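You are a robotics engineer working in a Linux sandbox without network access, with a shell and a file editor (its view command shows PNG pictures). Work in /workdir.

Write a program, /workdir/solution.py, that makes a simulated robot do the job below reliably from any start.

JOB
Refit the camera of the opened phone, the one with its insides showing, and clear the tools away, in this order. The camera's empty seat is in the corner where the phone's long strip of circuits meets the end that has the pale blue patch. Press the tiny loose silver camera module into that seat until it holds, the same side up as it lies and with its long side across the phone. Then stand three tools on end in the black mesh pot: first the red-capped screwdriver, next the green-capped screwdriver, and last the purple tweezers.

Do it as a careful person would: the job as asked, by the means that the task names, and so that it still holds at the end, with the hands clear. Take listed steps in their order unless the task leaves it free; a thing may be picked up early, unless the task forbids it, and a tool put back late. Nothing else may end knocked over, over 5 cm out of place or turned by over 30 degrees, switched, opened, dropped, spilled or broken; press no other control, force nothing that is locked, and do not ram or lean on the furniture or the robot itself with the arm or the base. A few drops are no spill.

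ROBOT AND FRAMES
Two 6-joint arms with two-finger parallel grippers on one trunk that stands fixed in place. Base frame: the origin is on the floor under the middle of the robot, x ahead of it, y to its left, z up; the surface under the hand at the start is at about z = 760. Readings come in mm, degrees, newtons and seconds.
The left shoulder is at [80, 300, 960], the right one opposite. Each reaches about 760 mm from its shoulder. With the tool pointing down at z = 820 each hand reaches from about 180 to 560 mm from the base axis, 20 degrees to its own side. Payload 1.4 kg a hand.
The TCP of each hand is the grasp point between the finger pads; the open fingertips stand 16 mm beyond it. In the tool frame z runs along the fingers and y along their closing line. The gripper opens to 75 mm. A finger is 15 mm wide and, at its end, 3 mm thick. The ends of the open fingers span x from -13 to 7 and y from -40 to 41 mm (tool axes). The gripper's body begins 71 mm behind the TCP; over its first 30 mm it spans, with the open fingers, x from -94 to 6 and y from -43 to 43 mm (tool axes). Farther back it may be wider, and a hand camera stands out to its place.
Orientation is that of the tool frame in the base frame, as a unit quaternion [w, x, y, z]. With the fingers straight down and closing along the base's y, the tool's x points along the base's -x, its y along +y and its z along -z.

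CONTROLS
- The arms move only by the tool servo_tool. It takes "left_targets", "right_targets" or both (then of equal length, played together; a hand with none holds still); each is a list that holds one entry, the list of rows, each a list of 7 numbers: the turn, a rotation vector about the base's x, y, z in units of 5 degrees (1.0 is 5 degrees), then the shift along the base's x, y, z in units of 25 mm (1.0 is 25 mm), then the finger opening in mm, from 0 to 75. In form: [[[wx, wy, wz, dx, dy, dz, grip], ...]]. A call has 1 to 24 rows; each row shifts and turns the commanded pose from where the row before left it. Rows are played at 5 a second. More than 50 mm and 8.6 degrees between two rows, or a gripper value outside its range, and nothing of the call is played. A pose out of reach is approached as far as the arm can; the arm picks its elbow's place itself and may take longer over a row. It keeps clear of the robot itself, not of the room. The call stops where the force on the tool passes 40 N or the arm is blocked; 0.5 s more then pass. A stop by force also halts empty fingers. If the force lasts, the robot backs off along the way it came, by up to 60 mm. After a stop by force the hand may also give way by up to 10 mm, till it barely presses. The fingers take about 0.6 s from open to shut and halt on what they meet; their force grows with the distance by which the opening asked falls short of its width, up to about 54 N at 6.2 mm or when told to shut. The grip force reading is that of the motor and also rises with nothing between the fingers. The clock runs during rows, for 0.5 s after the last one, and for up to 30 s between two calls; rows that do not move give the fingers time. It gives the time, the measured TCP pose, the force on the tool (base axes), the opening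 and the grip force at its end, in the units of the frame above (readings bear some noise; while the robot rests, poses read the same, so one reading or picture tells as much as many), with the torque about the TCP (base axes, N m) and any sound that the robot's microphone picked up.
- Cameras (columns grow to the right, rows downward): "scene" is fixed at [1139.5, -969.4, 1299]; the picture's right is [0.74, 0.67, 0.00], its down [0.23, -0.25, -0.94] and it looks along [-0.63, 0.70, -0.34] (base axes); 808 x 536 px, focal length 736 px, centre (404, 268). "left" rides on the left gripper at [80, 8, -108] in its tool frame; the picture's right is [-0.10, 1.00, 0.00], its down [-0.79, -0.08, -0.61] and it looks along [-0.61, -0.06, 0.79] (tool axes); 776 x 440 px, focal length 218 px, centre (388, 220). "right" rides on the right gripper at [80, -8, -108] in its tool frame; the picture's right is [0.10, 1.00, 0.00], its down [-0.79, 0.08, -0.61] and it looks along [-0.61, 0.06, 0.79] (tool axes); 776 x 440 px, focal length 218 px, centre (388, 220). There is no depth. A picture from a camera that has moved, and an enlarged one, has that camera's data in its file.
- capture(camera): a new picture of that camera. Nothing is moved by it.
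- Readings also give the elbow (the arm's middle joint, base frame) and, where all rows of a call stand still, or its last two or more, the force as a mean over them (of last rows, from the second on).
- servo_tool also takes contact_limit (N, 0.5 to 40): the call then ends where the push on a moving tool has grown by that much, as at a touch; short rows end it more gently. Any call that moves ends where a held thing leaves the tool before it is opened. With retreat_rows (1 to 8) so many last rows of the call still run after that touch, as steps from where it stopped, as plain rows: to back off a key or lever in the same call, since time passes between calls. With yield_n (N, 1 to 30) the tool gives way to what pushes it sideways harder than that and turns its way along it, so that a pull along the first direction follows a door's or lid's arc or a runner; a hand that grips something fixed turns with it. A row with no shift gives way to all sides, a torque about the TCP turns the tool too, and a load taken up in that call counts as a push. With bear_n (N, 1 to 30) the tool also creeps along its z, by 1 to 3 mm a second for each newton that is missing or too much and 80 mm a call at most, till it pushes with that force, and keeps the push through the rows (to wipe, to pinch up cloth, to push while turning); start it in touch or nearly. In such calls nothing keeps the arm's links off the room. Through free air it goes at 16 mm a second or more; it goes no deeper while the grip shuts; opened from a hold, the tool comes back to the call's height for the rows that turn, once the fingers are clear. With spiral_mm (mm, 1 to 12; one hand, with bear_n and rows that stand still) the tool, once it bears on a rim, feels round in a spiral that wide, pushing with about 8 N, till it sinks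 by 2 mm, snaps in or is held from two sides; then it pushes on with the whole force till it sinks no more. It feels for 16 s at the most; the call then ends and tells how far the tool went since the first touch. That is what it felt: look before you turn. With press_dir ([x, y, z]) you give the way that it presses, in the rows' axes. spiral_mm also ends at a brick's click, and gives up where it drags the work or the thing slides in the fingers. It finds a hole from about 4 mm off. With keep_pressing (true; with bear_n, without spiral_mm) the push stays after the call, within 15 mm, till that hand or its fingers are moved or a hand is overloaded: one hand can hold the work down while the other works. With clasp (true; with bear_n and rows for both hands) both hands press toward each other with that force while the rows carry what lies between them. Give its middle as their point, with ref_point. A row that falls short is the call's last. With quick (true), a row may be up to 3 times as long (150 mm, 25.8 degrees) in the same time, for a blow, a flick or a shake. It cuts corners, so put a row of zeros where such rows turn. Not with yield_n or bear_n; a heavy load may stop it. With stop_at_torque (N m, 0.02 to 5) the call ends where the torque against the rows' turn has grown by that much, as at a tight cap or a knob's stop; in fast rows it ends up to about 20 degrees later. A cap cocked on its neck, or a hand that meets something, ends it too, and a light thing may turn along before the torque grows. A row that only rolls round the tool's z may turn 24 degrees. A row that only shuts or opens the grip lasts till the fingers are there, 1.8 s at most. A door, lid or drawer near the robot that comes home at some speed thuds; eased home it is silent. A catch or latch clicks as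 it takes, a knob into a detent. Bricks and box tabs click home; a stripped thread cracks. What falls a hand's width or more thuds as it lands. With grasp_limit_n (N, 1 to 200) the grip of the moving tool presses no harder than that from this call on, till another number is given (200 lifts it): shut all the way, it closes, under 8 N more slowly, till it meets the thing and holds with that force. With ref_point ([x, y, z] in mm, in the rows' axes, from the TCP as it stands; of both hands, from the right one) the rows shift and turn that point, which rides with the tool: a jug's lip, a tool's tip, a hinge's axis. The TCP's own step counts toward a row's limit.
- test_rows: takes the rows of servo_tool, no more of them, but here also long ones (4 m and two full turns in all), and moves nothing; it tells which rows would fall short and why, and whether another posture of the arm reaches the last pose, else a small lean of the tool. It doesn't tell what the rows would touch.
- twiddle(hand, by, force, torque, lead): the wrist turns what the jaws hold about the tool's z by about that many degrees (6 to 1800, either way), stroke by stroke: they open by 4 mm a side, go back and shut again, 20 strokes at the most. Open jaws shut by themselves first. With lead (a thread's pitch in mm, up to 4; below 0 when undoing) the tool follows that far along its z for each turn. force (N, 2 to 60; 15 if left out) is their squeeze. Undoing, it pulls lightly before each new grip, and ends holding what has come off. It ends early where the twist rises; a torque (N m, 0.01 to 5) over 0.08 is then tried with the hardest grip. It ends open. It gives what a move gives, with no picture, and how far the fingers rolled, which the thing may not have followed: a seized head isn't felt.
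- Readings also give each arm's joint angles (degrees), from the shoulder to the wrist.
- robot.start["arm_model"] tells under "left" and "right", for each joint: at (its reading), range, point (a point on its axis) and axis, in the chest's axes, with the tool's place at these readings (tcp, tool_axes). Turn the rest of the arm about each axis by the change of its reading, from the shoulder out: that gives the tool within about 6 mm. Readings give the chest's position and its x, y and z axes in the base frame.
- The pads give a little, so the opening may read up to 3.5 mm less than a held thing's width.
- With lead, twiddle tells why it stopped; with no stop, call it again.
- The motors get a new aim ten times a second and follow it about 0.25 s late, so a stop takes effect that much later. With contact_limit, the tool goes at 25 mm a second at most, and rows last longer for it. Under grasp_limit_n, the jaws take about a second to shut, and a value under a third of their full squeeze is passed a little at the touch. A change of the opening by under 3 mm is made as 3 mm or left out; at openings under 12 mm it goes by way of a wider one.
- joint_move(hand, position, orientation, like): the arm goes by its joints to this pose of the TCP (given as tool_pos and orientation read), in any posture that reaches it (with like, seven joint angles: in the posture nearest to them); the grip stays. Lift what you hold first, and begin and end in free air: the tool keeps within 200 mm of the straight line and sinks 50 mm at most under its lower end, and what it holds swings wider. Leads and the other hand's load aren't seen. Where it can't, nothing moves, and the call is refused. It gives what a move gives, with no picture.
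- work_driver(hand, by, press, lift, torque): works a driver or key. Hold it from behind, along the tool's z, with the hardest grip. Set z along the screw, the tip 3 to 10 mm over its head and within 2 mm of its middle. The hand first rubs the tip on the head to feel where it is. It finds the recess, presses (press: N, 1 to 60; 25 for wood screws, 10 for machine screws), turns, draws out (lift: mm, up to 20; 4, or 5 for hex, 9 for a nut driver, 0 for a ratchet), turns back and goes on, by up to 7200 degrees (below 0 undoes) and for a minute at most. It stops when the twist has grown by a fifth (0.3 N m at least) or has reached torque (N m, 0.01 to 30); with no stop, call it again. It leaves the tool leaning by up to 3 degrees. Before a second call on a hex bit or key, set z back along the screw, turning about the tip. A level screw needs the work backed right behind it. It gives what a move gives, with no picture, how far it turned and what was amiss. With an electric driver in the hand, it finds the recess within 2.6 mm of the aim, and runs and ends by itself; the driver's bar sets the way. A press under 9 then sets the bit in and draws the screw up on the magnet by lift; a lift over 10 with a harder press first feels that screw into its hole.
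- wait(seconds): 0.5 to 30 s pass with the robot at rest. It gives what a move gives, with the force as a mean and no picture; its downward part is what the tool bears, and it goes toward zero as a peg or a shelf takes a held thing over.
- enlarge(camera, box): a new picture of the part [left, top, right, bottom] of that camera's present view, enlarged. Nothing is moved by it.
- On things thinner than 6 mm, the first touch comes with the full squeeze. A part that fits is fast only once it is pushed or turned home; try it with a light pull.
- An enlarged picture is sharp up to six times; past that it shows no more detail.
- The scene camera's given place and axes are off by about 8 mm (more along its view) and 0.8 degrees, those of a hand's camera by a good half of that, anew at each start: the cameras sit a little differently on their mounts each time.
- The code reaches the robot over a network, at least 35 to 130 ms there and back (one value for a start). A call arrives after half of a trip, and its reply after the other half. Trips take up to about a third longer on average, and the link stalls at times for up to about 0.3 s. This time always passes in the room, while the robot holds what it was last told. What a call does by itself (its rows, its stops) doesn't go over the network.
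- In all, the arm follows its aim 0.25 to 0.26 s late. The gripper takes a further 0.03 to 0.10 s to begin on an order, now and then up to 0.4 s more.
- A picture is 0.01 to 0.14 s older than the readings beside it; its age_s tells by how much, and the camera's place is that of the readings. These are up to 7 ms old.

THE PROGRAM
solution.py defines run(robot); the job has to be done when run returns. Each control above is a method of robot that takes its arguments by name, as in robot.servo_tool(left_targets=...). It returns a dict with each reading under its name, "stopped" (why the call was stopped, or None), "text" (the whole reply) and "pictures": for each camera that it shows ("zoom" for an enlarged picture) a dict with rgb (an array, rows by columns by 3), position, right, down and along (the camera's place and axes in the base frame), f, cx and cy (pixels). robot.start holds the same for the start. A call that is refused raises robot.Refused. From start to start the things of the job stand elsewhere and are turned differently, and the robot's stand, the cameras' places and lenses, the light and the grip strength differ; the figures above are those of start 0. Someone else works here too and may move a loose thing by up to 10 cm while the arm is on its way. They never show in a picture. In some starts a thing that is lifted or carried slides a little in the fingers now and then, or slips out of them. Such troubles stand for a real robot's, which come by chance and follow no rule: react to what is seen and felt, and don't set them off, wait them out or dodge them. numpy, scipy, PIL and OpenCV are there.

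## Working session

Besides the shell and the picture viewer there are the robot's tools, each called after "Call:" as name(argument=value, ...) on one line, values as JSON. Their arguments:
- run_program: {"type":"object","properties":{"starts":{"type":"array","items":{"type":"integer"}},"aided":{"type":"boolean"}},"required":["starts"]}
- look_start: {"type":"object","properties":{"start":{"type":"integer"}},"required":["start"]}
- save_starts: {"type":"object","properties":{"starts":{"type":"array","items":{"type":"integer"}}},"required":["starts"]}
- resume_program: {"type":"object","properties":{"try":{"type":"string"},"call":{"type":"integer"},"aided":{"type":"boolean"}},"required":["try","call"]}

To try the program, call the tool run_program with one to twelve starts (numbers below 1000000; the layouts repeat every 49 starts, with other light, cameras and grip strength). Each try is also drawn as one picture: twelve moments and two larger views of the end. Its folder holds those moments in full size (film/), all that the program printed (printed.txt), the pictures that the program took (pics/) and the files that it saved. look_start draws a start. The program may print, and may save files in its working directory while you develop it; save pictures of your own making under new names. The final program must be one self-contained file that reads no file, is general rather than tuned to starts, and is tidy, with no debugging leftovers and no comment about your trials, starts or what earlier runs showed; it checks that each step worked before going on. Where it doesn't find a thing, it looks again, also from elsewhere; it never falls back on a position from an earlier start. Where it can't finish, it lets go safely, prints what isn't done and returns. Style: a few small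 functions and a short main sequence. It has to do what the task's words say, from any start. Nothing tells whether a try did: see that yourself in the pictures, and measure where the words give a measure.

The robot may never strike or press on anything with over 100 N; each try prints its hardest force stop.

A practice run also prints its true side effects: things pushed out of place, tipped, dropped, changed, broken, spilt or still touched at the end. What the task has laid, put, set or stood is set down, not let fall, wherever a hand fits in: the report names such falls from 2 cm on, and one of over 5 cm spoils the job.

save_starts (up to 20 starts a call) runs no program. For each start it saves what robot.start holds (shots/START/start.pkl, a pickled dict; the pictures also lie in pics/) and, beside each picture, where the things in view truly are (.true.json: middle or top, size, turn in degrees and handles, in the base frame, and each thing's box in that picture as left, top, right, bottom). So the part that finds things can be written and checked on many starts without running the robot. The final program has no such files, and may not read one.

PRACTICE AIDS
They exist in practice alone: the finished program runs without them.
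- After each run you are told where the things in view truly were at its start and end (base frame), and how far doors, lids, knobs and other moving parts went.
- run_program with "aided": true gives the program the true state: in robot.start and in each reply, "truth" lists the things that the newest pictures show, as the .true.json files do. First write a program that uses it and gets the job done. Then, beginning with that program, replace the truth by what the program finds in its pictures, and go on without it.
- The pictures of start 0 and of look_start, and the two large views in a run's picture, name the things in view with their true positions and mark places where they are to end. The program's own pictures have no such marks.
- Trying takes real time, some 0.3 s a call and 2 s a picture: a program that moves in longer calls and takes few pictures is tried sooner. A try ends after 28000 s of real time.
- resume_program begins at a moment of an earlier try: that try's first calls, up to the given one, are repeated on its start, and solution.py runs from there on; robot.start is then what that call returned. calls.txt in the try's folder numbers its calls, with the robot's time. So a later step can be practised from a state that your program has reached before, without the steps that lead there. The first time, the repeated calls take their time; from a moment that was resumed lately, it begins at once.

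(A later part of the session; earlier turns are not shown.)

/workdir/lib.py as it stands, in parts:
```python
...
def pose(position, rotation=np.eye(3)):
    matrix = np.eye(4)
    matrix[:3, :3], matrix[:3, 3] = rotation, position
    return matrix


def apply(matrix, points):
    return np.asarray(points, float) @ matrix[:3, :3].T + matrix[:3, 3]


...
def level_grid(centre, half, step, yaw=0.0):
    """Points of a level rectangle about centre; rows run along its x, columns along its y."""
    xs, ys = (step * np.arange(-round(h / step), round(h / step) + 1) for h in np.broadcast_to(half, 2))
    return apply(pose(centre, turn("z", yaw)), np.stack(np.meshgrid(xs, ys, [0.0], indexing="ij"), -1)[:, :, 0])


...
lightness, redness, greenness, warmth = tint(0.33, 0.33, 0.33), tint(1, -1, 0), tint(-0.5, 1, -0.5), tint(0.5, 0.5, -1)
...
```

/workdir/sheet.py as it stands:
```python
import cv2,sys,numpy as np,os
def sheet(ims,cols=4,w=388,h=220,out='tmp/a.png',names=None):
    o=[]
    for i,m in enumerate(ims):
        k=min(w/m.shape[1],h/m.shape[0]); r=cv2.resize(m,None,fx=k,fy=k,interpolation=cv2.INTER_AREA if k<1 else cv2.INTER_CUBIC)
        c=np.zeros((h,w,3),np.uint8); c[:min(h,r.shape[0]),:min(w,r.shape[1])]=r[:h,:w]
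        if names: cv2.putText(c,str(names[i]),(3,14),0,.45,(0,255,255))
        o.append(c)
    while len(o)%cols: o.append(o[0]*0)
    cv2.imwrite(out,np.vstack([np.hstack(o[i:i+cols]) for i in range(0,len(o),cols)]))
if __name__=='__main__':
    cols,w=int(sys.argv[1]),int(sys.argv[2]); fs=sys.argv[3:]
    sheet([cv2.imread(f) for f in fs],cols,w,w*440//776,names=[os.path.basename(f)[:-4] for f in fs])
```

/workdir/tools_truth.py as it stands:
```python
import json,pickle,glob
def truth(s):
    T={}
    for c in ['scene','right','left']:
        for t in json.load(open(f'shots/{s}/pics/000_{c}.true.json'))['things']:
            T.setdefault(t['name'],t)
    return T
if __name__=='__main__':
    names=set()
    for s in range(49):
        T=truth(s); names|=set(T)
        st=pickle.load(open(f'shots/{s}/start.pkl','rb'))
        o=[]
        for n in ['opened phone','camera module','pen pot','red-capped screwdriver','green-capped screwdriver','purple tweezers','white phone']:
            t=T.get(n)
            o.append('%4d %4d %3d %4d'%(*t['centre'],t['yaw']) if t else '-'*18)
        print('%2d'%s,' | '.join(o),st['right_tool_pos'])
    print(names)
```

```bash
cd /workdir; cat src/f_job.py src/dev.py; cat lg.sh show.py
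```

```text
# ---------------------------------------------------------------- taking and laying

def pick(bench, place, grip):
    """Look at the thing once more from above, then shut the fingers on it with their tips on the bench."""
    arm, thing, small = bench.arm, grip.thing, grip.thing is MODULE
    arm.set_grip(0)
    bench.travel(bench.raised(place @ grip.tool @ pose([0, 0, -20])))
    view = arm.look(place[:3, 3], 6 if small else 2)
    dump([view], "gate")  #D
    place, score = refine([view], LENSES if small else thing, place)
    log("gate", thing.name, fmt(place), score)  #D
    if score < 0.5:
        raise Failed(f"the {thing.name} is no longer there")
    bench.check_pot()
    arm.set_grip(grip.opening)
    tool = place @ grip.tool
    arm.settle(tool @ pose([0, 0, -22]), 3.0, 3, contact_limit=12)
    arm.settle(shifted(tool, 7 * UP), 1.2, 5)
    arm.bear(3)
    above = arm.tool()[2, 3] - tool[2, 3]
    log("touch", arm.tool()[:3, 3] - tool[:3, 3])  #D
    if above > 10:
        raise Failed(f"a finger landed on something beside the {thing.name}")
    arm.grip = 0
    arm.bear(3, 8, grasp_limit_n=20 if small else 40)
    dump([arm.look(place[:3, 3], 6 if small else 2)], "held")  #D
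    if not arm.holding() or arm.opening > grip.width + 3:
        arm.set_grip(grip.opening)
        raise Failed(f"the fingers missed the {thing.name}")
    bench.hold, bench.taken_at = grip._replace(tool=shifted(grip.tool, UP * (arm.tool()[2, 3] - tool[2, 3]))), place


def let_go(bench, by, back):
    """Open the fingers a little and draw them back along their length."""
    arm = bench.arm
    arm.set_grip(arm.opening + by)
    bench.hold = None
    arm.settle(arm.tool() @ pose([0, 0, -back]), 4.0, 4)


def lay(bench, spot):
    """Set what the hand holds down on the bench."""
    tool = spot @ bench.hold.tool
    bench.travel(shifted(tool, 20 * UP), low=True)
    bench.arm.settle(shifted(tool, 7 * UP), 2.0, 4)
    bench.arm.bear(2)
    let_go(bench, 10, 25)
    dump([bench.arm.look(spot[:3, 3], 2)], "laid")  #D


def put_down(bench):
    """Lay what the hand still holds on a bare spot near where it was taken."""
    lay(bench, plan_laying(bench, bench.taken_at, [(0, bench.hold)], grips_of(bench.hold.thing))[1])


def take(bench, thing, place, goals):
    """Take the thing for one of the goals and return that goal; None if it was only laid ready for a better grip."""
    grip, goal, direct = plan(bench, thing, place, goals)
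    log("grip", fmt(grip.tool), grip[2:], "goal", fmt(goal), direct)  #D
    pick(bench, place, grip)
    return goal if direct else lay(bench, goal)


# ---------------------------------------------------------------- the camera module

def find_module(bench, phone):
    """The module on the bare mat or, by closer looks, on the phone or where the hand lost it."""
    module, score = locate(bench.views, MODULE)
    log("find module", fmt(module), score)  #D
    if score > MODULE.least:
        return module
    for spot in (phone @ SEAT_IN_PHONE, phone, bench.lost_at, module):
        if spot is not None:
            centre = np.r_[spot[:2, 3], TABLE + 5]
            bench.travel(bench.raised(pose(centre, pointing(bearing_of(spot) + bench.chance.uniform(-30, 30)))))
            view = bench.arm.look(centre, 3)
            dump([view], "seek")  #D
            module, score = locate([view], LENSES, centre, 70)
            log("seek module", fmt(module), score)  #D
            if score > LENSES.least:
                return module
    raise Failed("the camera module is not to be seen")


def lies_in(module, seat):
    off = np.linalg.inv(seat) @ module
    log("module in seat", fmt(off))  #D
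    return np.linalg.norm(off[:2, 3]) < 3.5 and abs(off[1, 0]) < 0.3


def drop_in_seat(bench, goal):
    """Line the module up with the seat, both seen in one picture, and let it go just over the phone's rim.

    Returns where the module then lies, and the seat.
    """
    arm = bench.arm
    bench.travel(shifted(goal, 24 * UP) @ bench.hold.tool, low=True)
    seat = shifted(goal, UP * (TABLE + SEAT.height - goal[2, 3]))
    view = arm.look(seat[:3, 3], 5)
    dump([view], "seat")  #D
    seat, seat_score = refine([view], SEAT, seat)
    module, module_score = refine([view], LENSES, arm.tool() @ np.linalg.inv(bench.hold.tool))
    log("seat", fmt(seat), seat_score, "held", fmt(np.linalg.inv(arm.tool()) @ module), fmt(np.linalg.inv(bench.hold.tool)), module_score)  #D
    if min(seat_score, module_score) < 0.6:
        raise Failed("the seat or the module is not where it should be")
    tool = shifted(seat, UP * (goal[2, 3] - seat[2, 3])) @ np.linalg.inv(module) @ arm.tool()
    arm.settle(shifted(tool, 6 * UP), 1.5, 4)
    arm.settle(tool, 0.5, 20)
    dump([arm.look(seat[:3, 3], 6)], "drop")  #D
    let_go(bench, 6, 36)
    view = arm.look(seat[:3, 3], 5)
    dump([view], "dropped")  #D
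    module, score = locate([view], LENSES, seat[:3, 3] + 4 * UP, 20)
    log("dropped", score)  #D
    if score < LENSES.least:
        raise Failed("the module has not landed by its seat")
    return module, seat


def press(bench, module):
    """Press the module home with the shut fingertips, whose narrow side must face the phone's end wall."""
    arm = bench.arm
    choice = cheapest(bench, [(hand_cost(bench, module, grip._replace(opening=0)) + abs(grip.pitch), grip)
                              for grip in grips_of(MODULE) if grip.width == 10])
    if not choice:
        raise Failed("the hand has no room to press the module")
    tool = shifted(module @ choice[1].tool, MODULE.height * UP)
    log("press", fmt(tool), choice[1].pitch)  #D
    arm.set_grip(0)
    bench.travel(shifted(tool, 20 * UP), low=True)
    arm.settle(shifted(tool, 8 * UP), 1.0, 6)
    for force in (3, 10, 18, 30):
        arm.bear(force, 10)
        if "snap" in arm.heard and force > 10:
            break
    arm.bear(1, 12)
    arm.settle(shifted(tool, 40 * UP), 4.0, 5)
    dump([arm.look(module[:3, 3], 6)], "pressed")  #D
    if "snap" not in arm.heard:
        raise Failed("the module has not snapped in")


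def refit_camera(bench):
    phone = bench.find(PHONE)
    module, seat = find_module(bench, phone), phone @ SEAT_IN_PHONE
    if not lies_in(module, seat):
        goal = take(bench, MODULE, module, [(0, seat @ pose(9 * UP, turn("z", spin))) for spin in (0, 180)])
        if goal is None:
            return False
        module, seat = drop_in_seat(bench, goal)
        if not lies_in(module, seat):
            raise Failed("the module has missed its seat")
    press(bench, module)
    return True


# ---------------------------------------------------------------- the tools

def places_in_pot(bench, lean):
    """Poses of a tool that stands just over the pot's floor, tip down, leaning away from the hand."""
    return [(abs(side - lean) / 5 + (height + inward) / 3,
             pose([*bench.pot[:2, 3], POT_FLOOR + height], turn("z", bearing_of(bench.pot) + side + 180))
             @ pose([inward, 0, 0], turn("y", 90 - tilt)) @ pose([-63, 0, 0]))
            for side, tilt, height, inward in product(range(-40, 41, 20), (16, 20, 26), (8, 14), (8, 15))]


def lower_into_pot(bench, goal):
    arm, tool = bench.arm, goal @ bench.hold.tool
    bench.travel(bench.raised(pose([*bench.pot[:2, 3], 900], pointing(yaw_of(goal) + 180, 20)) @ pose([25, 0, 0])))
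    bench.check_pot()
    bench.travel(bench.raised(tool))
    arm.settle(bench.raised(tool), 3.0, 3)
    dump([arm.look()], "above")  #D
    bench.level = POT_FLOOR + 145
    try:
        arm.settle(shifted(tool, 25 * UP), 3.0, 3, contact_limit=10)
        arm.settle(tool, 2.0, 4, contact_limit=10)
    except Stopped:
        log("stopped in pot", odd(arm.reply))  #D
        if not arm.holding() or arm.tool()[2, 3] > tool[2, 3] + 15:
            raise
    log("inserted", arm.tool()[:3, 3] - tool[:3, 3], arm.opening)  #D
    dump([arm.look()], "inserted")  #D
    let_go(bench, 14, 35)
    dump([arm.look()], "released")  #D


def stand_in_pot(bench, thing, lean):
    if thing in bench.standing:
        return True
    goal = take(bench, thing, bench.find(thing), places_in_pot(bench, lean))
    if goal is not None:
        lower_into_pot(bench, goal)
    return False


# ---------------------------------------------------------------- the job

def keep_trying(bench, step, *details):
    """Look at the bench anew and repeat the step until it reports that it is done."""
    for _ in range(10):
        try:
            if bench.hold and not bench.arm.holding():
                bench.hold, bench.lost_at = None, bench.arm.tool()
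            if bench.stale:
                bench.look_over()
            bench.stale = True
            if bench.arm.holding():
                put_down(bench)
            elif step(bench, *details):
                return True
        except (Failed, bench.arm.robot.Refused) as trouble:
            print(f"Trying again: {trouble}")
            log("TROUBLE", trouble, odd(bench.arm.reply), fmt(bench.arm.tool()), bench.arm.opening)  #D
    return False


def run(robot):
    arm = Arm(robot)
    start_log(arm)  #D
    views = survey(arm)
    calibrate(arm, views)
    dump(views, "survey")  #D
    bench = Bench(arm)
    bench.stale = True
    keep_trying(bench, refit_camera)
    for thing, lean in ((RED, 40), (GREEN, -40), (TWEEZERS, 0)):
        keep_trying(bench, stand_in_pot, thing, lean)
        bench.stale = False
    bench.travel(bench.raised(pose([380, -300, 950], pointing())))
# ---- dev helpers
import pickle,sys,time
np.set_printoptions(precision=2,suppress=True,linewidth=200)
def dump_views(name,views,**k):
    pickle.dump(dict(views=[dict(rgb=v.rgb,joints=v.joints,opening=v.opening,lens=v.lens) for v in views],errors=views[0].arm.errors,stand=views[0].arm.stand,**k),open(name,'wb'))
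def load_views(name):
    D=pickle.load(open(name,'rb')); arm=Arm.__new__(Arm); arm.errors=D['errors']; arm.stand=D.get('stand',np.eye(4)); V=[]
    for d in D['views']:
        v=View.__new__(View); v.__dict__.update(d); v.arm=arm; V.append(v)
    return arm,V,D
def resumed(robot,name):
    a0,V,D=load_views(name); arm=Arm(robot); arm.errors,arm.stand=a0.errors,a0.stand; arm.grip=0.; arm.look()
    for v in V: v.arm=arm
    return arm,V
def fmt(T): 
    R=T[:3,:3]; return '%s yaw %.1f'%(T[:3,3],yaw_of(T))
KNOWN=('clock','left_','right_tool_pos','right_orientation','right_wrist_force','right_mean force','right_torque','right_gripper','right_joint angles','right_elbow','right joints allow','chest ','truth')
def odd(reply): return [l[:200] for l in reply['text'].split('\n') if not l.startswith(KNOWN)]
LOG=[None,0,None]
def log(*a):
    if LOG[0]:
        print('%.0f'%LOG[2].clock,*[round(x,2) if isinstance(x,float) else x for x in a],file=LOG[0],flush=True)
def dump(views,tag):
    if LOG[0]: LOG[1]+=1; dump_views('v%03d_%s.pkl'%(LOG[1],tag),views); log('dump',LOG[1],tag)
def start_log(arm): LOG[0]=open('log.txt','w'); LOG[2]=arm
#!/bin/bash
# lg.sh RUN [from to] : compact log
grep -v -e "still moving" -e " plan " -e "in pot.* 0 $" -e "settle" -e "dump.*\(check\|gate\|held\|above\)" runs/$1*/log.txt | sed -e 's/np.float64//g; s/  */ /g; s/stopped in row \([0-9]*\) (right hand): the force on the tool changed[^[]*/CONTACT r\1 /; s/\[.stopped[^]]*\]//; s/-capped screwdriver//; s/; the commanded pose is now the measured one//' | awk -v a=${2:-0} -v b=${3:-99999} '$1>=a && $1<=b' | cut -c1-200
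import sys,glob,pickle,os,cv2
from sheet import sheet
# python show.py COLS W RUN:n1,n2.k,tag ...   (dump numbers, optional .index)
cols,w=int(sys.argv[1]),int(sys.argv[2]); ims=[];names=[]
for arg in sys.argv[3:]:
  r,_,ns=arg.partition(':'); run=glob.glob('runs/%s*'%r)[0]
  for a in ns.split(','):
    n,_,k=a.partition('.')
    fs=glob.glob('%s/v%03d_*.pkl'%(run,int(n))) if n.isdigit() else sorted(glob.glob('%s/v*_%s.pkl'%(run,n)))
    for f in fs:
        V=pickle.load(open(f,'rb'))['views']
        for i,v in enumerate(V):
            if k=='' or int(k)==i: ims.append(v['rgb'][...,::-1].copy()); names.append(run.split('start')[-1]+' '+os.path.basename(f)[:-4])
sheet(ims,cols,w,w*440//776,names=names)
```

```bash
cd /workdir; ls runs | tail -8; ls runs/017_start80 | head -80 | tr '\n' ' '; ./lg.sh 017_start80 | head -150; cat t_scene.py
```

```text
012_start21
013_start21
014_start21
015_start21
016_start13
017_start50
017_start52
017_start80
calls.txt film film.png log.txt pics printed.txt solution.py v001_survey.pkl v002_over.pkl v003_gate.pkl v004_check.pkl v005_held.pkl v006_seat.pkl v007_over.pkl v008_gate.pkl v009_check.pkl v010_held.pkl v011_seat.pkl v012_drop.pkl v013_dropped.pkl v014_pressed.pkl v015_over.pkl v016_gate.pkl v017_check.pkl v018_held.pkl v019_laid.pkl v020_over.pkl v021_gate.pkl v022_check.pkl v023_held.pkl v024_over.pkl v025_gate.pkl v026_check.pkl v027_held.pkl v028_over.pkl v029_gate.pkl v030_check.pkl v031_held.pkl v032_over.pkl v033_gate.pkl v034_check.pkl v035_held.pkl v036_check.pkl v037_above.pkl v038_inserted.pkl v039_released.pkl v040_over.pkl v041_gate.pkl v042_check.pkl v043_held.pkl v044_check.pkl v045_above.pkl v046_inserted.pkl v047_released.pkl v048_over.pkl v049_gate.pkl v050_check.pkl v051_held.pkl v052_laid.pkl v053_over.pkl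 v054_gate.pkl v055_check.pkl v056_held.pkl v057_check.pkl v058_above.pkl v059_inserted.pkl v060_released.pkl v061_over.pkl 70 dump 1 survey
95 dump 2 over
95 find pot [ 512.73 -187.8 766. ] yaw -0.4 0.91
95 find phone [ 332.18 -177.86 763. ] yaw -17.6 0.69
95 find module [ 441.68 -171.05 763. ] yaw 9.0 0.7
95 module in seat [ 20.61 -169.81 0. ] yaw -63.4
95 grip [-0. 1.71 13.4 ] yaw -90.0 (-20, 16, 28) goal [ 273.59 -139.34 772. ] yaw 72.4 True
104 gate camera module [ 441.19 -171.09 763. ] yaw 8.0 0.88
105 check pot [ 0.5 -0.59] 0.92
116 bear 3 tip [ 441.3 -174.45 761.98] w 27.9 [-2.9, -0.8, 5.8] []
116 touch [-0.39 0.44 0.59]
119 bear 3 tip [ 443.11 -174.74 761.92] w 15.5 [-3.5, -1.2, 5.7] []
120 travel 785.0 [ 271.96 -138.82 809.83] yaw -17.6
137 dump 6 seat
137 seat [ 272.79 -139.33 761. ] yaw 72.8 0.38 held [-2.08 -0.11 13.96] yaw -89.8 [-3.12 -0. 13.58] yaw -90.0 0.93
137 TROUBLE the seat or the module is not where it should be [] [ 282.73 -140.66 814.66] yaw -21.6 15.5
154 TROUBLE stopped in row 9 (right hand): the held thing left the tool ['heard: thud', 'stopped in row 9 (right hand): the held thing left the tool; the commanded pose is now the measured one'] [ 344
154 TROUBLE stopped in row 1 (right hand): the held thing left the tool  [ 344.65 -162.56 935.56] yaw -168.0 0.0
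174 dump 7 over
174 find pot [ 513.56 -188.33 766. ] yaw 0.2 0.89
174 find phone [ 332.55 -178.68 763. ] yaw -16.7 0.73
174 find module [ 406.32 -142.89 763. ] yaw 106.9 0.64
174 module in seat [ 36.52 -127.84 0. ] yaw 33.7
174 grip [-0. 0. 13.] yaw 180.0 (0, 10, 22) goal [ 273.39 -141.04 772. ] yaw 73.3 True
182 gate camera module [ 407.14 -142.44 763. ] yaw 106.5 0.98
185 check pot [0.3 2.43] 0.93
196 bear 3 tip [ 408.07 -141.59 759.95] w 21.8 [-0.3, 1.0, 4.8] []
196 touch [ 0.95 0.72 -0.05]
200 bear 3 tip [ 409.15 -141.21 759.73] w 9.5 [-1.9, -0.4, 6.3] []
201 travel 785.0 [ 273.39 -141.04 808.73] yaw -106.7
208 dump 11 seat
208 seat [ 272.88 -139.78 761. ] yaw 72.7 0.92 held [ 1.07 -0.13 12.73] yaw -179.3 [-0. 0. 12.73] yaw 180.0 0.94
216 dump 12 drop
221 dump 13 dropped
221 dropped 0.98
221 module in seat [-0.13 0.35 4. ] yaw -0.8
221 press [ 272.5 -139.8 781. ] yaw -108.1 0
224 travel 785.0 [ 272.5 -139.8 801. ] yaw -108.1
232 bear 3 tip [ 273.28 -139.62 764.28] w 0.0 [-1.1, -0.8, 5.5] []
235 bear 10 tip [ 273.52 -139.37 762.72] w 0.0 [-1.7, -0.8, 13.5] ['heard: snap']
238 bear 18 tip [ 273.81 -139.5 762.26] w 0.0 [-2.8, -0.6, 19.3] []
241 bear 1 tip [ 273.91 -139.45 762.96] w 0.0 [2.0, 3.0, 3.7] []
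244 dump 14 pressed
268 dump 15 over
268 find pot [ 513.33 -187.89 766. ] yaw -6.5 0.91
268 find red [ 387.58 -266.96 767. ] yaw -172.4 0.83
268 grip [22. -0. 9.] yaw -0.0 (0, 9.5, 22) goal [ 295. -315. 767.] yaw 87.6 False
275 gate red [ 386.33 -266.64 767. ] yaw -172.1 0.83
276 check pot [0. 0.] 0.0
286 bear 3 tip [ 365.54 -269.69 759.7 ] w 22.0 [-0.7, 0.5, 3.3] []
286 touch [ 1.09 0.04 -0.3 ]
289 bear 3 tip [ 365.8 -269.25 759.11] w 8.5 [-1.4, 0.4, 7.9] []
290 travel 785.0 [ 295.93 -293.02 795.11] yaw 87.6
300 bear 2 tip [ 298.02 -293.73 761.78] w 8.3 [0.1, 0.1, 2.1] []
304 dump 19 laid
329 dump 20 over
329 find pot [ 513.91 -188.04 766. ] yaw 0.3 0.85
329 find red [ 296.76 -312.37 767. ] yaw 88.1 0.85
329 grip [-30. -0. 9.] yaw -0.0 (0, 9.5, 22) goal [ 519.44 -180.48 835.56] yaw -126.1 True
341 gate red [ 296.62 -315.25 767. ] yaw 88.0 0.68
342 check pot [0. 0.] 0.0
351 bear 3 tip [ 296.59 -346.01 759.4 ] w 21.8 [-1.2, -0.8, 5.2] []
351 touch [ 0.92 -0.74 -0.6 ]
354 bear 3 tip [ 297.63 -346.17 759.13] w 6.9 [-1.8, 0.5, 6.6] []
357 TROUBLE stopped in row 6 (right hand): the held thing left the tool  [ 290.97 -344.16 837.11] yaw 87.8 0.0
381 dump 24 over
381 find pot [ 513.18 -188.14 766. ] yaw -37.0 0.91
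381 find red [ 327.86 -307.84 767. ] yaw 109.8 0.85
381 grip [-30. -0. 9.] yaw -0.0 (0, 9.5, 22) goal [ 518.7 -180.57 835.56] yaw -126.1 True
391 gate red [ 327.95 -306.79 767. ] yaw 109.9 0.77
392 check pot [1.97 0.16] 0.88
401 bear 3 tip [ 339.46 -334.95 760.13] w 22.0 [-0.4, 0.4, 5.1] []
401 touch [1.19 0.03 0.13]
404 bear 3 tip [ 340.84 -334.93 759.84] w 0.8 [-0.9, 0.2, 6.3] []
407 TROUBLE the fingers missed the red [] [ 340.89 -334.9 776.22] yaw 109.7 21.7
431 dump 28 over
431 find pot [ 513.7 -187.4 766. ] yaw -30.7 0.9
431 find red [ 292.15 -334.79 767. ] yaw 147.8 0.87
431 grip [-30. -0. 9.] yaw -0.0 (0, 9.5, 22) goal [ 515.09 -185.49 841.56] yaw -126.1 True
440 gate red [ 292.73 -334.63 767. ] yaw 148.3 0.73
441 check pot [ 1.03 -0.4 ] 0.89
450 bear 3 tip [ 319.62 -350.56 759.76] w 22.0 [-0.4, 0.1, 4.2] []
450 touch [ 1.23 -0.29 -0.24]
453 bear 3 tip [ 319.28 -350.57 759.29] w 7.0 [-2.5, 0.7, 6.0] []
457 TROUBLE stopped in row 8 (right hand): the held thing left the tool ['heard: thud, thud', 'stopped in row 8 (right hand): the held thing left the tool; the commanded pose is now the measured one']
476 dump 32 over
476 find pot [ 512.91 -188.33 766. ] yaw -0.9 0.87
476 find red [ 276.38 -341.06 767. ] yaw 139.9 0.82
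476 grip [-30. -0. 9.] yaw -0.0 (0, 9.5, 22) goal [ 518.43 -180.77 841.56] yaw -126.1 True
483 gate red [ 276.64 -341.22 767. ] yaw 140.0 0.72
485 check pot [1.24 0.84] 0.89
494 bear 3 tip [ 300.25 -360.32 759.24] w 22.3 [-0.3, 0.3, 5.1] []
494 touch [ 0.54 0.19 -0.76]
497 bear 3 tip [ 300.64 -359.79 759. ] w 7.0 [0.2, 0.0, 5.9] []
508 check pot [-1.68 -0.63] 0.78
523 inserted [-1.43 0.68 -0.78] 6.9
524 dump 38 inserted
528 dump 39 released
555 dump 40 over
555 find pot [ 516.31 -185.11 766. ] yaw -0.6 0.91
555 in pot red 199 [ 545.48 -160.55 876.34]
555 find green [ 391. -310.48 767. ] yaw -174.8 0.73
555 grip [-30. -0. 9.] yaw -0.0 (0, 9.5, 22) goal [ 518.44 -186.14 841.56] yaw 154.1 True
562 gate green [ 390.55 -310.57 767. ] yaw -172.7 0.72
564 check pot [ 0.37 -0.47] 0.87
575 bear 3 tip [ 422.29 -308.03 759.59] w 22.0 [0.6, -1.0, 5.1] []
575 touch [ 1.97 -1.23 -0.41]
578 bear 3 tip [ 422.07 -307.65 759.35] w 7.0 [0.2, -0.8, 5.7] []
588 check pot [-1.08 -0.67] 0.83
606 inserted [ 0.7 -0.68 0.52] 7.0
607 dump 46 inserted
611 dump 47 released
639 dump 48 over
639 find pot [ 515.44 -185.81 766. ] yaw 7.0 0.87
639 in pot red 126 [ 541.31 -156.19 870.44]
639 in pot green 76 [ 548.96 -196.28 865.16]
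639 find purple tweezers [ 504.25 -313.62 765. ] yaw 39.0 0.7
639 grip [17.45 0. 11.47] yaw 180.0 (36, 15, 27) goal [ 295. -315. 765.] yaw 79.0 False
650 gate purple tweezers [ 505.95 -311.92 765. ] yaw 40.7 0.6
651 check pot [ 0.03 -0.69] 0.87
666 bear 3 tip [ 528.32 -293.13 763.81] w 27.0 [-1.7, -0.7, 5.6] []
666 touch [1.92 1.27 0.24]
669 bear 3 tip [ 530.54 -293.15 763.34] w 7.6 [-6.2, 0.2, 6.7] []
670 travel 785.0 [ 298.33 -297.87 796.2 ] yaw -101.0
682 bear 2 tip [ 300.85 -288.02 763.24] w 7.6 [-0.1, 1.1, 1.6] []
687 dump 52 laid
714 dump 53 over
714 find pot [ 516.19 -185.88 766. ] yaw 0.4 0.88
714 in pot red 204 [ 541.84 -157.39 869.98]
714 in pot green 84 [ 548.74 -197.12 864.86]
714 find purple tweezers [ 292.12 -320.69 765. ] yaw 81.8 0.9
714 grip [-30. -0. 11.] yaw -0.0 (0, 15, 27) goal [ 518.49 -185.31 841.56] yaw -166.0 True
726 gate purple tweezers [ 292.67 -321.87 765. ] yaw 81.4 0.85
728 check pot [0. 0.] 0.0
739 bear 3 tip [ 287.55 -350.91 759.23] w 26.9 [-0.9, 0.5, 6.9] []
739 touch [-0.64 0.63 -0.77]
742 bear 3 tip [ 289.78 -351.48 759.15] w 13.3 [-1.9, -0.2, 7.1] []
754 check pot [-1.1 -0.24] 0.72
770 inserted [ 1.01 -0.99 0.66] 13.2
772 dump 59 inserted
776 dump 60 released
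801 dump 61 over
801 find pot [ 519.4 -186.57 766. ] yaw -11.7 0.88
801 in pot red 115 [ 543.7 -156.45 871.48]
801 in pot green 71 [ 551.8 -194.91 866.25]
801 in pot purple tweezers 390 [ 533.57 -181.75 858.94]
from lib import *
from tools_truth import truth
from sheet import sheet
class SV:
    def __init__(s,p):
        s.rgb=p['rgb']; s.cam=pose(p['position'],np.transpose([p['right'],p['down'],p['along']])); s.lens=np.array([[p['f'],0,p['cx']-.5],[0,p['f'],p['cy']-.5],[0,0,1]])
    def sample(s,g):
        q=apply(np.linalg.inv(s.cam),g)@s.lens.T; return cv2.remap(s.rgb,np.float32(q[...,:2]/q[...,2:]),None,cv2.INTER_LINEAR).astype(np.float32)
o=[];ims=[]
for s in range(49):
    p=pickle.load(open(f'shots/{s}/start.pkl','rb'))['pictures']['scene']; v=SV(p); c=np.array([*truth(s)['pen pot']['centre'][:2],766])
    q,sc=locate([v],POT,c,120); o.append('%d:%.2f(%d,%d)'%(s,sc,*(q[:2,3]-c[:2])))
    u=apply(np.linalg.inv(v.cam),c)@v.lens.T; u=(u[:2]/u[2]).astype(int)
    if s%5==0: ims.append(p['rgb'][max(0,u[1]-130):u[1]+60,max(0,u[0]-130):u[0]+130,::-1])
print(' '.join(o)); sheet(ims,5,312,228)
```

```bash
cd /workdir; python show.py 3 520 017_start80:above,inserted,released; ls runs/017_start80/*.png runs/017_start80/film | head -30
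```

```text
runs/017_start80/film.png

runs/017_start80/film:
00_0s.png
01_41s.png
02_69s.png
03_111s.png
04_145s.png
05_203s.png
06_255s.png
07_357s.png
08_443s.png
09_610s.png
10_717s.png
11_806s.png
```

View /workdir/tmp/a.png

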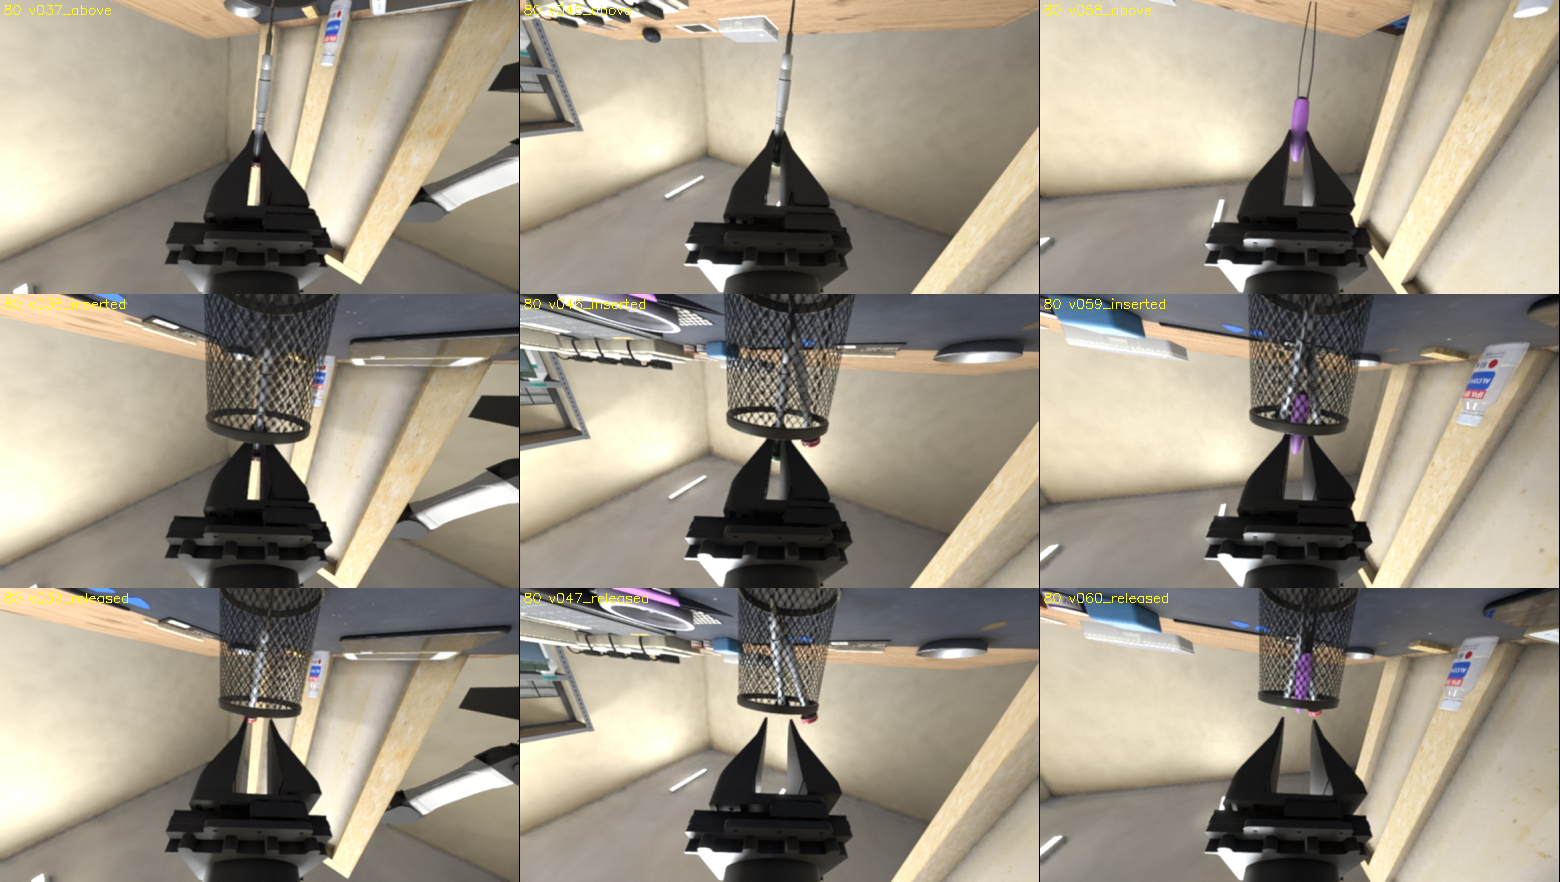

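View /workdir/runs/017_start80/film.png

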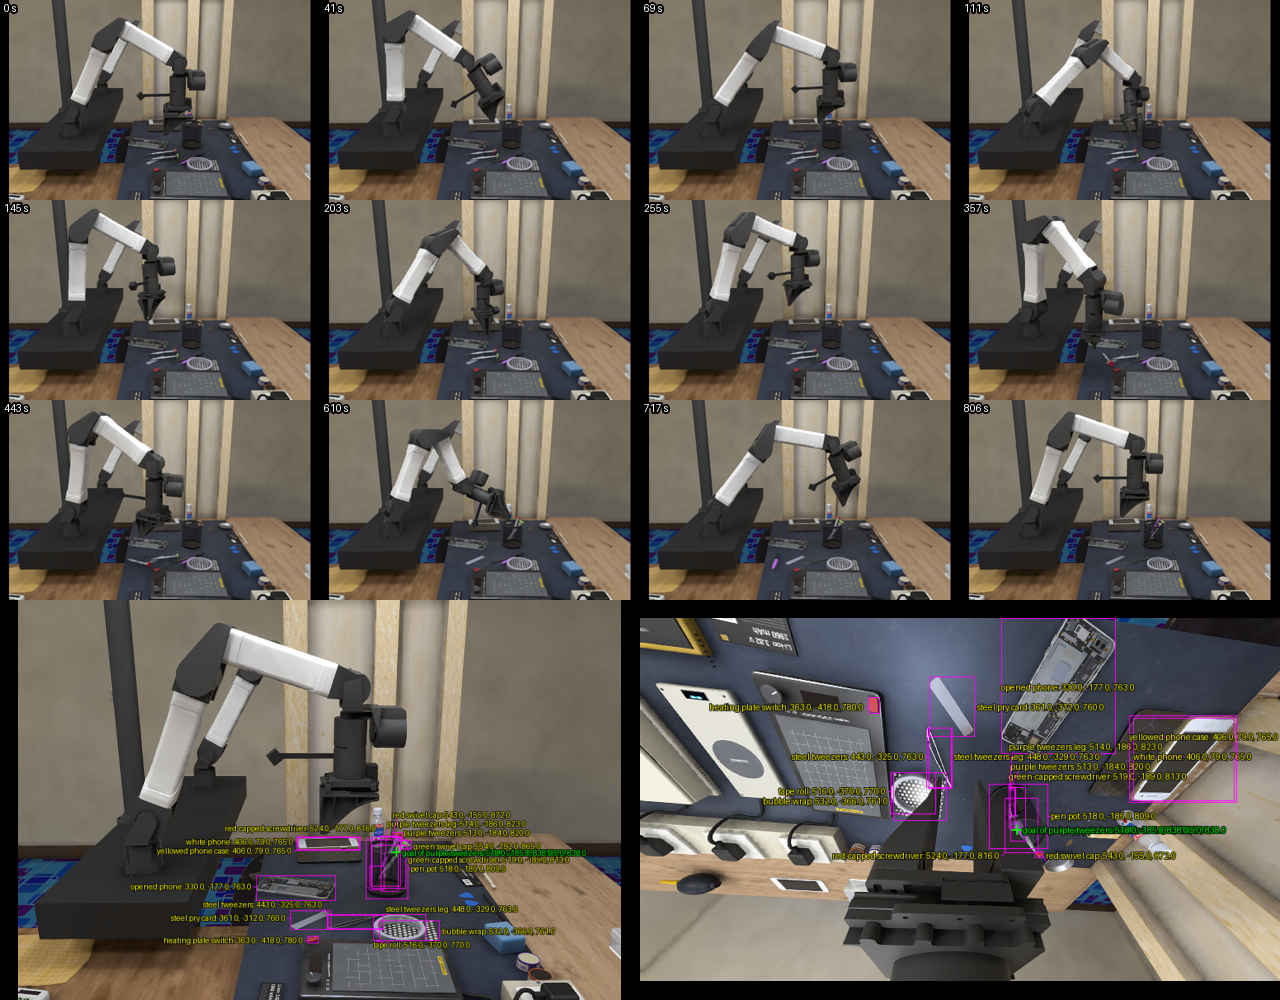

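```bash
cd /workdir; cat > t_scene2.py <<'E'
from lib import *
from tools_truth import truth
from sheet import sheet
import glob,re
from PIL import Image
def samp(p,rgb,g):
    cam=pose(p['position'],np.transpose([p['right'],p['down'],p['along']])); lens=np.array([[p['f'],0,p['cx']-.5],[0,p['f'],p['cy']-.5],[0,0,1]])
    q=apply(np.linalg.inv(cam),g)@lens.T; return cv2.remap(rgb,np.float32(q[...,:2]/q[...,2:]),None,cv2.INTER_LINEAR).astype(np.float32)
ims=[];names=[]
for run in ['009_start11','009_start46','017_start80','017_start52','017_start50']:
    s=int(run.split('start')[1])%49
    p=pickle.load(open(f'shots/{s}/start.pkl','rb'))['pictures']['scene']; c=np.array([*truth(s)['pen pot']['centre'][:2],766])
    fs=sorted(glob.glob(f'runs/{run}/film/*.png')); g=level_grid(c,70,2.0)
    S=[samp(p,np.array(Image.open(f).convert('RGB')),g) for f in fs]
    W=[cv2.GaussianBlur(warmth(x,2),None,2) for x in S]
    print(run,Image.open(fs[0]).size,[int((W[i-1]-W[i]>0.1).sum()) for i in range(1,len(W))],[int((W[i-1]-W[i]>0.15).sum()) for i in range(1,len(W))])
    for i in (0,3,7,11):
        ims+= [np.uint8(S[i][...,::-1]), cv2.cvtColor(np.uint8(np.clip(128+400*(W[0]-W[i]),0,255)),cv2.COLOR_GRAY2BGR)]; names+=[run[4:]+' %d'%i,'']
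sheet(ims,8,150,150,names=names)
E
python t_scene2.py; ls runs/017_start80/pics | head -5; ls runs/017_start80/pics | grep -c scene
```

```text
009_start11 (640, 400) [0, 0, 0, 0, 0, 0, 0, 0, 0, 0, 0] [0, 0, 0, 0, 0, 0, 0, 0, 0, 0, 0]
009_start46 (640, 400) [0, 0, 0, 0, 0, 0, 0, 0, 0, 0, 0] [0, 0, 0, 0, 0, 0, 0, 0, 0, 0, 0]
017_start80 (640, 400) [0, 0, 0, 0, 0, 0, 0, 0, 0, 0, 0] [0, 0, 0, 0, 0, 0, 0, 0, 0, 0, 0]
017_start52 (640, 400) [0, 0, 0, 0, 0, 0, 0, 0, 0, 0, 0] [0, 0, 0, 0, 0, 0, 0, 0, 0, 0, 0]
017_start50 (640, 400) [0, 0, 0, 0, 0, 0, 0, 0, 0, 0, 0] [0, 0, 0, 0, 0, 0, 0, 0, 0, 0, 0]
000_left.json
000_left.png
000_right.json
000_right.png
000_scene.json
2
```

View /workdir/tmp/a.png

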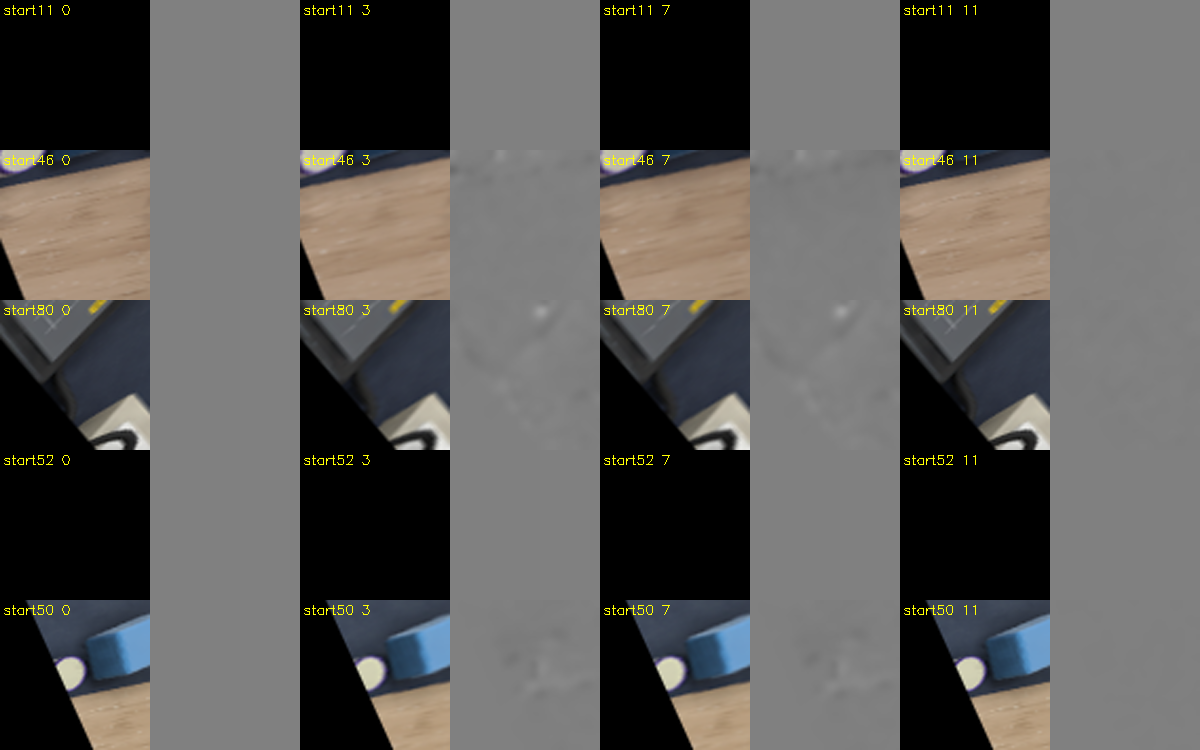

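```bash
cd /workdir; sed -i "s|lens=np.array(\[\[p\['f'\],0,p\['cx'\]-.5\],\[0,p\['f'\],p\['cy'\]-.5\],\[0,0,1\]\])|f=p['f']*400/536; lens=np.array([[f,0,320],[0,f,200],[0,0,1]])|" t_scene2.py; python t_scene2.py
```

```text
009_start11 (640, 400) [0, 0, 0, 0, 0, 0, 0, 1154, 0, 0, 0] [0, 0, 0, 0, 0, 0, 0, 889, 0, 0, 0]
009_start46 (640, 400) [0, 0, 0, 0, 1122, 0, 0, 0, 0, 0, 0] [0, 0, 0, 0, 761, 0, 0, 0, 0, 0, 0]
017_start80 (640, 400) [0, 0, 0, 22, 0, 0, 143, 0, 0, 0, 0] [0, 0, 0, 0, 0, 0, 101, 0, 0, 0, 0]
017_start52 (640, 400) [0, 0, 0, 0, 0, 0, 0, 0, 54, 0, 0] [0, 0, 0, 0, 0, 0, 0, 0, 7, 0, 0]
017_start50 (640, 400) [0, 0, 0, 0, 0, 0, 0, 276, 137, 180, 0] [0, 0, 0, 0, 0, 0, 0, 105, 90, 116, 0]
```

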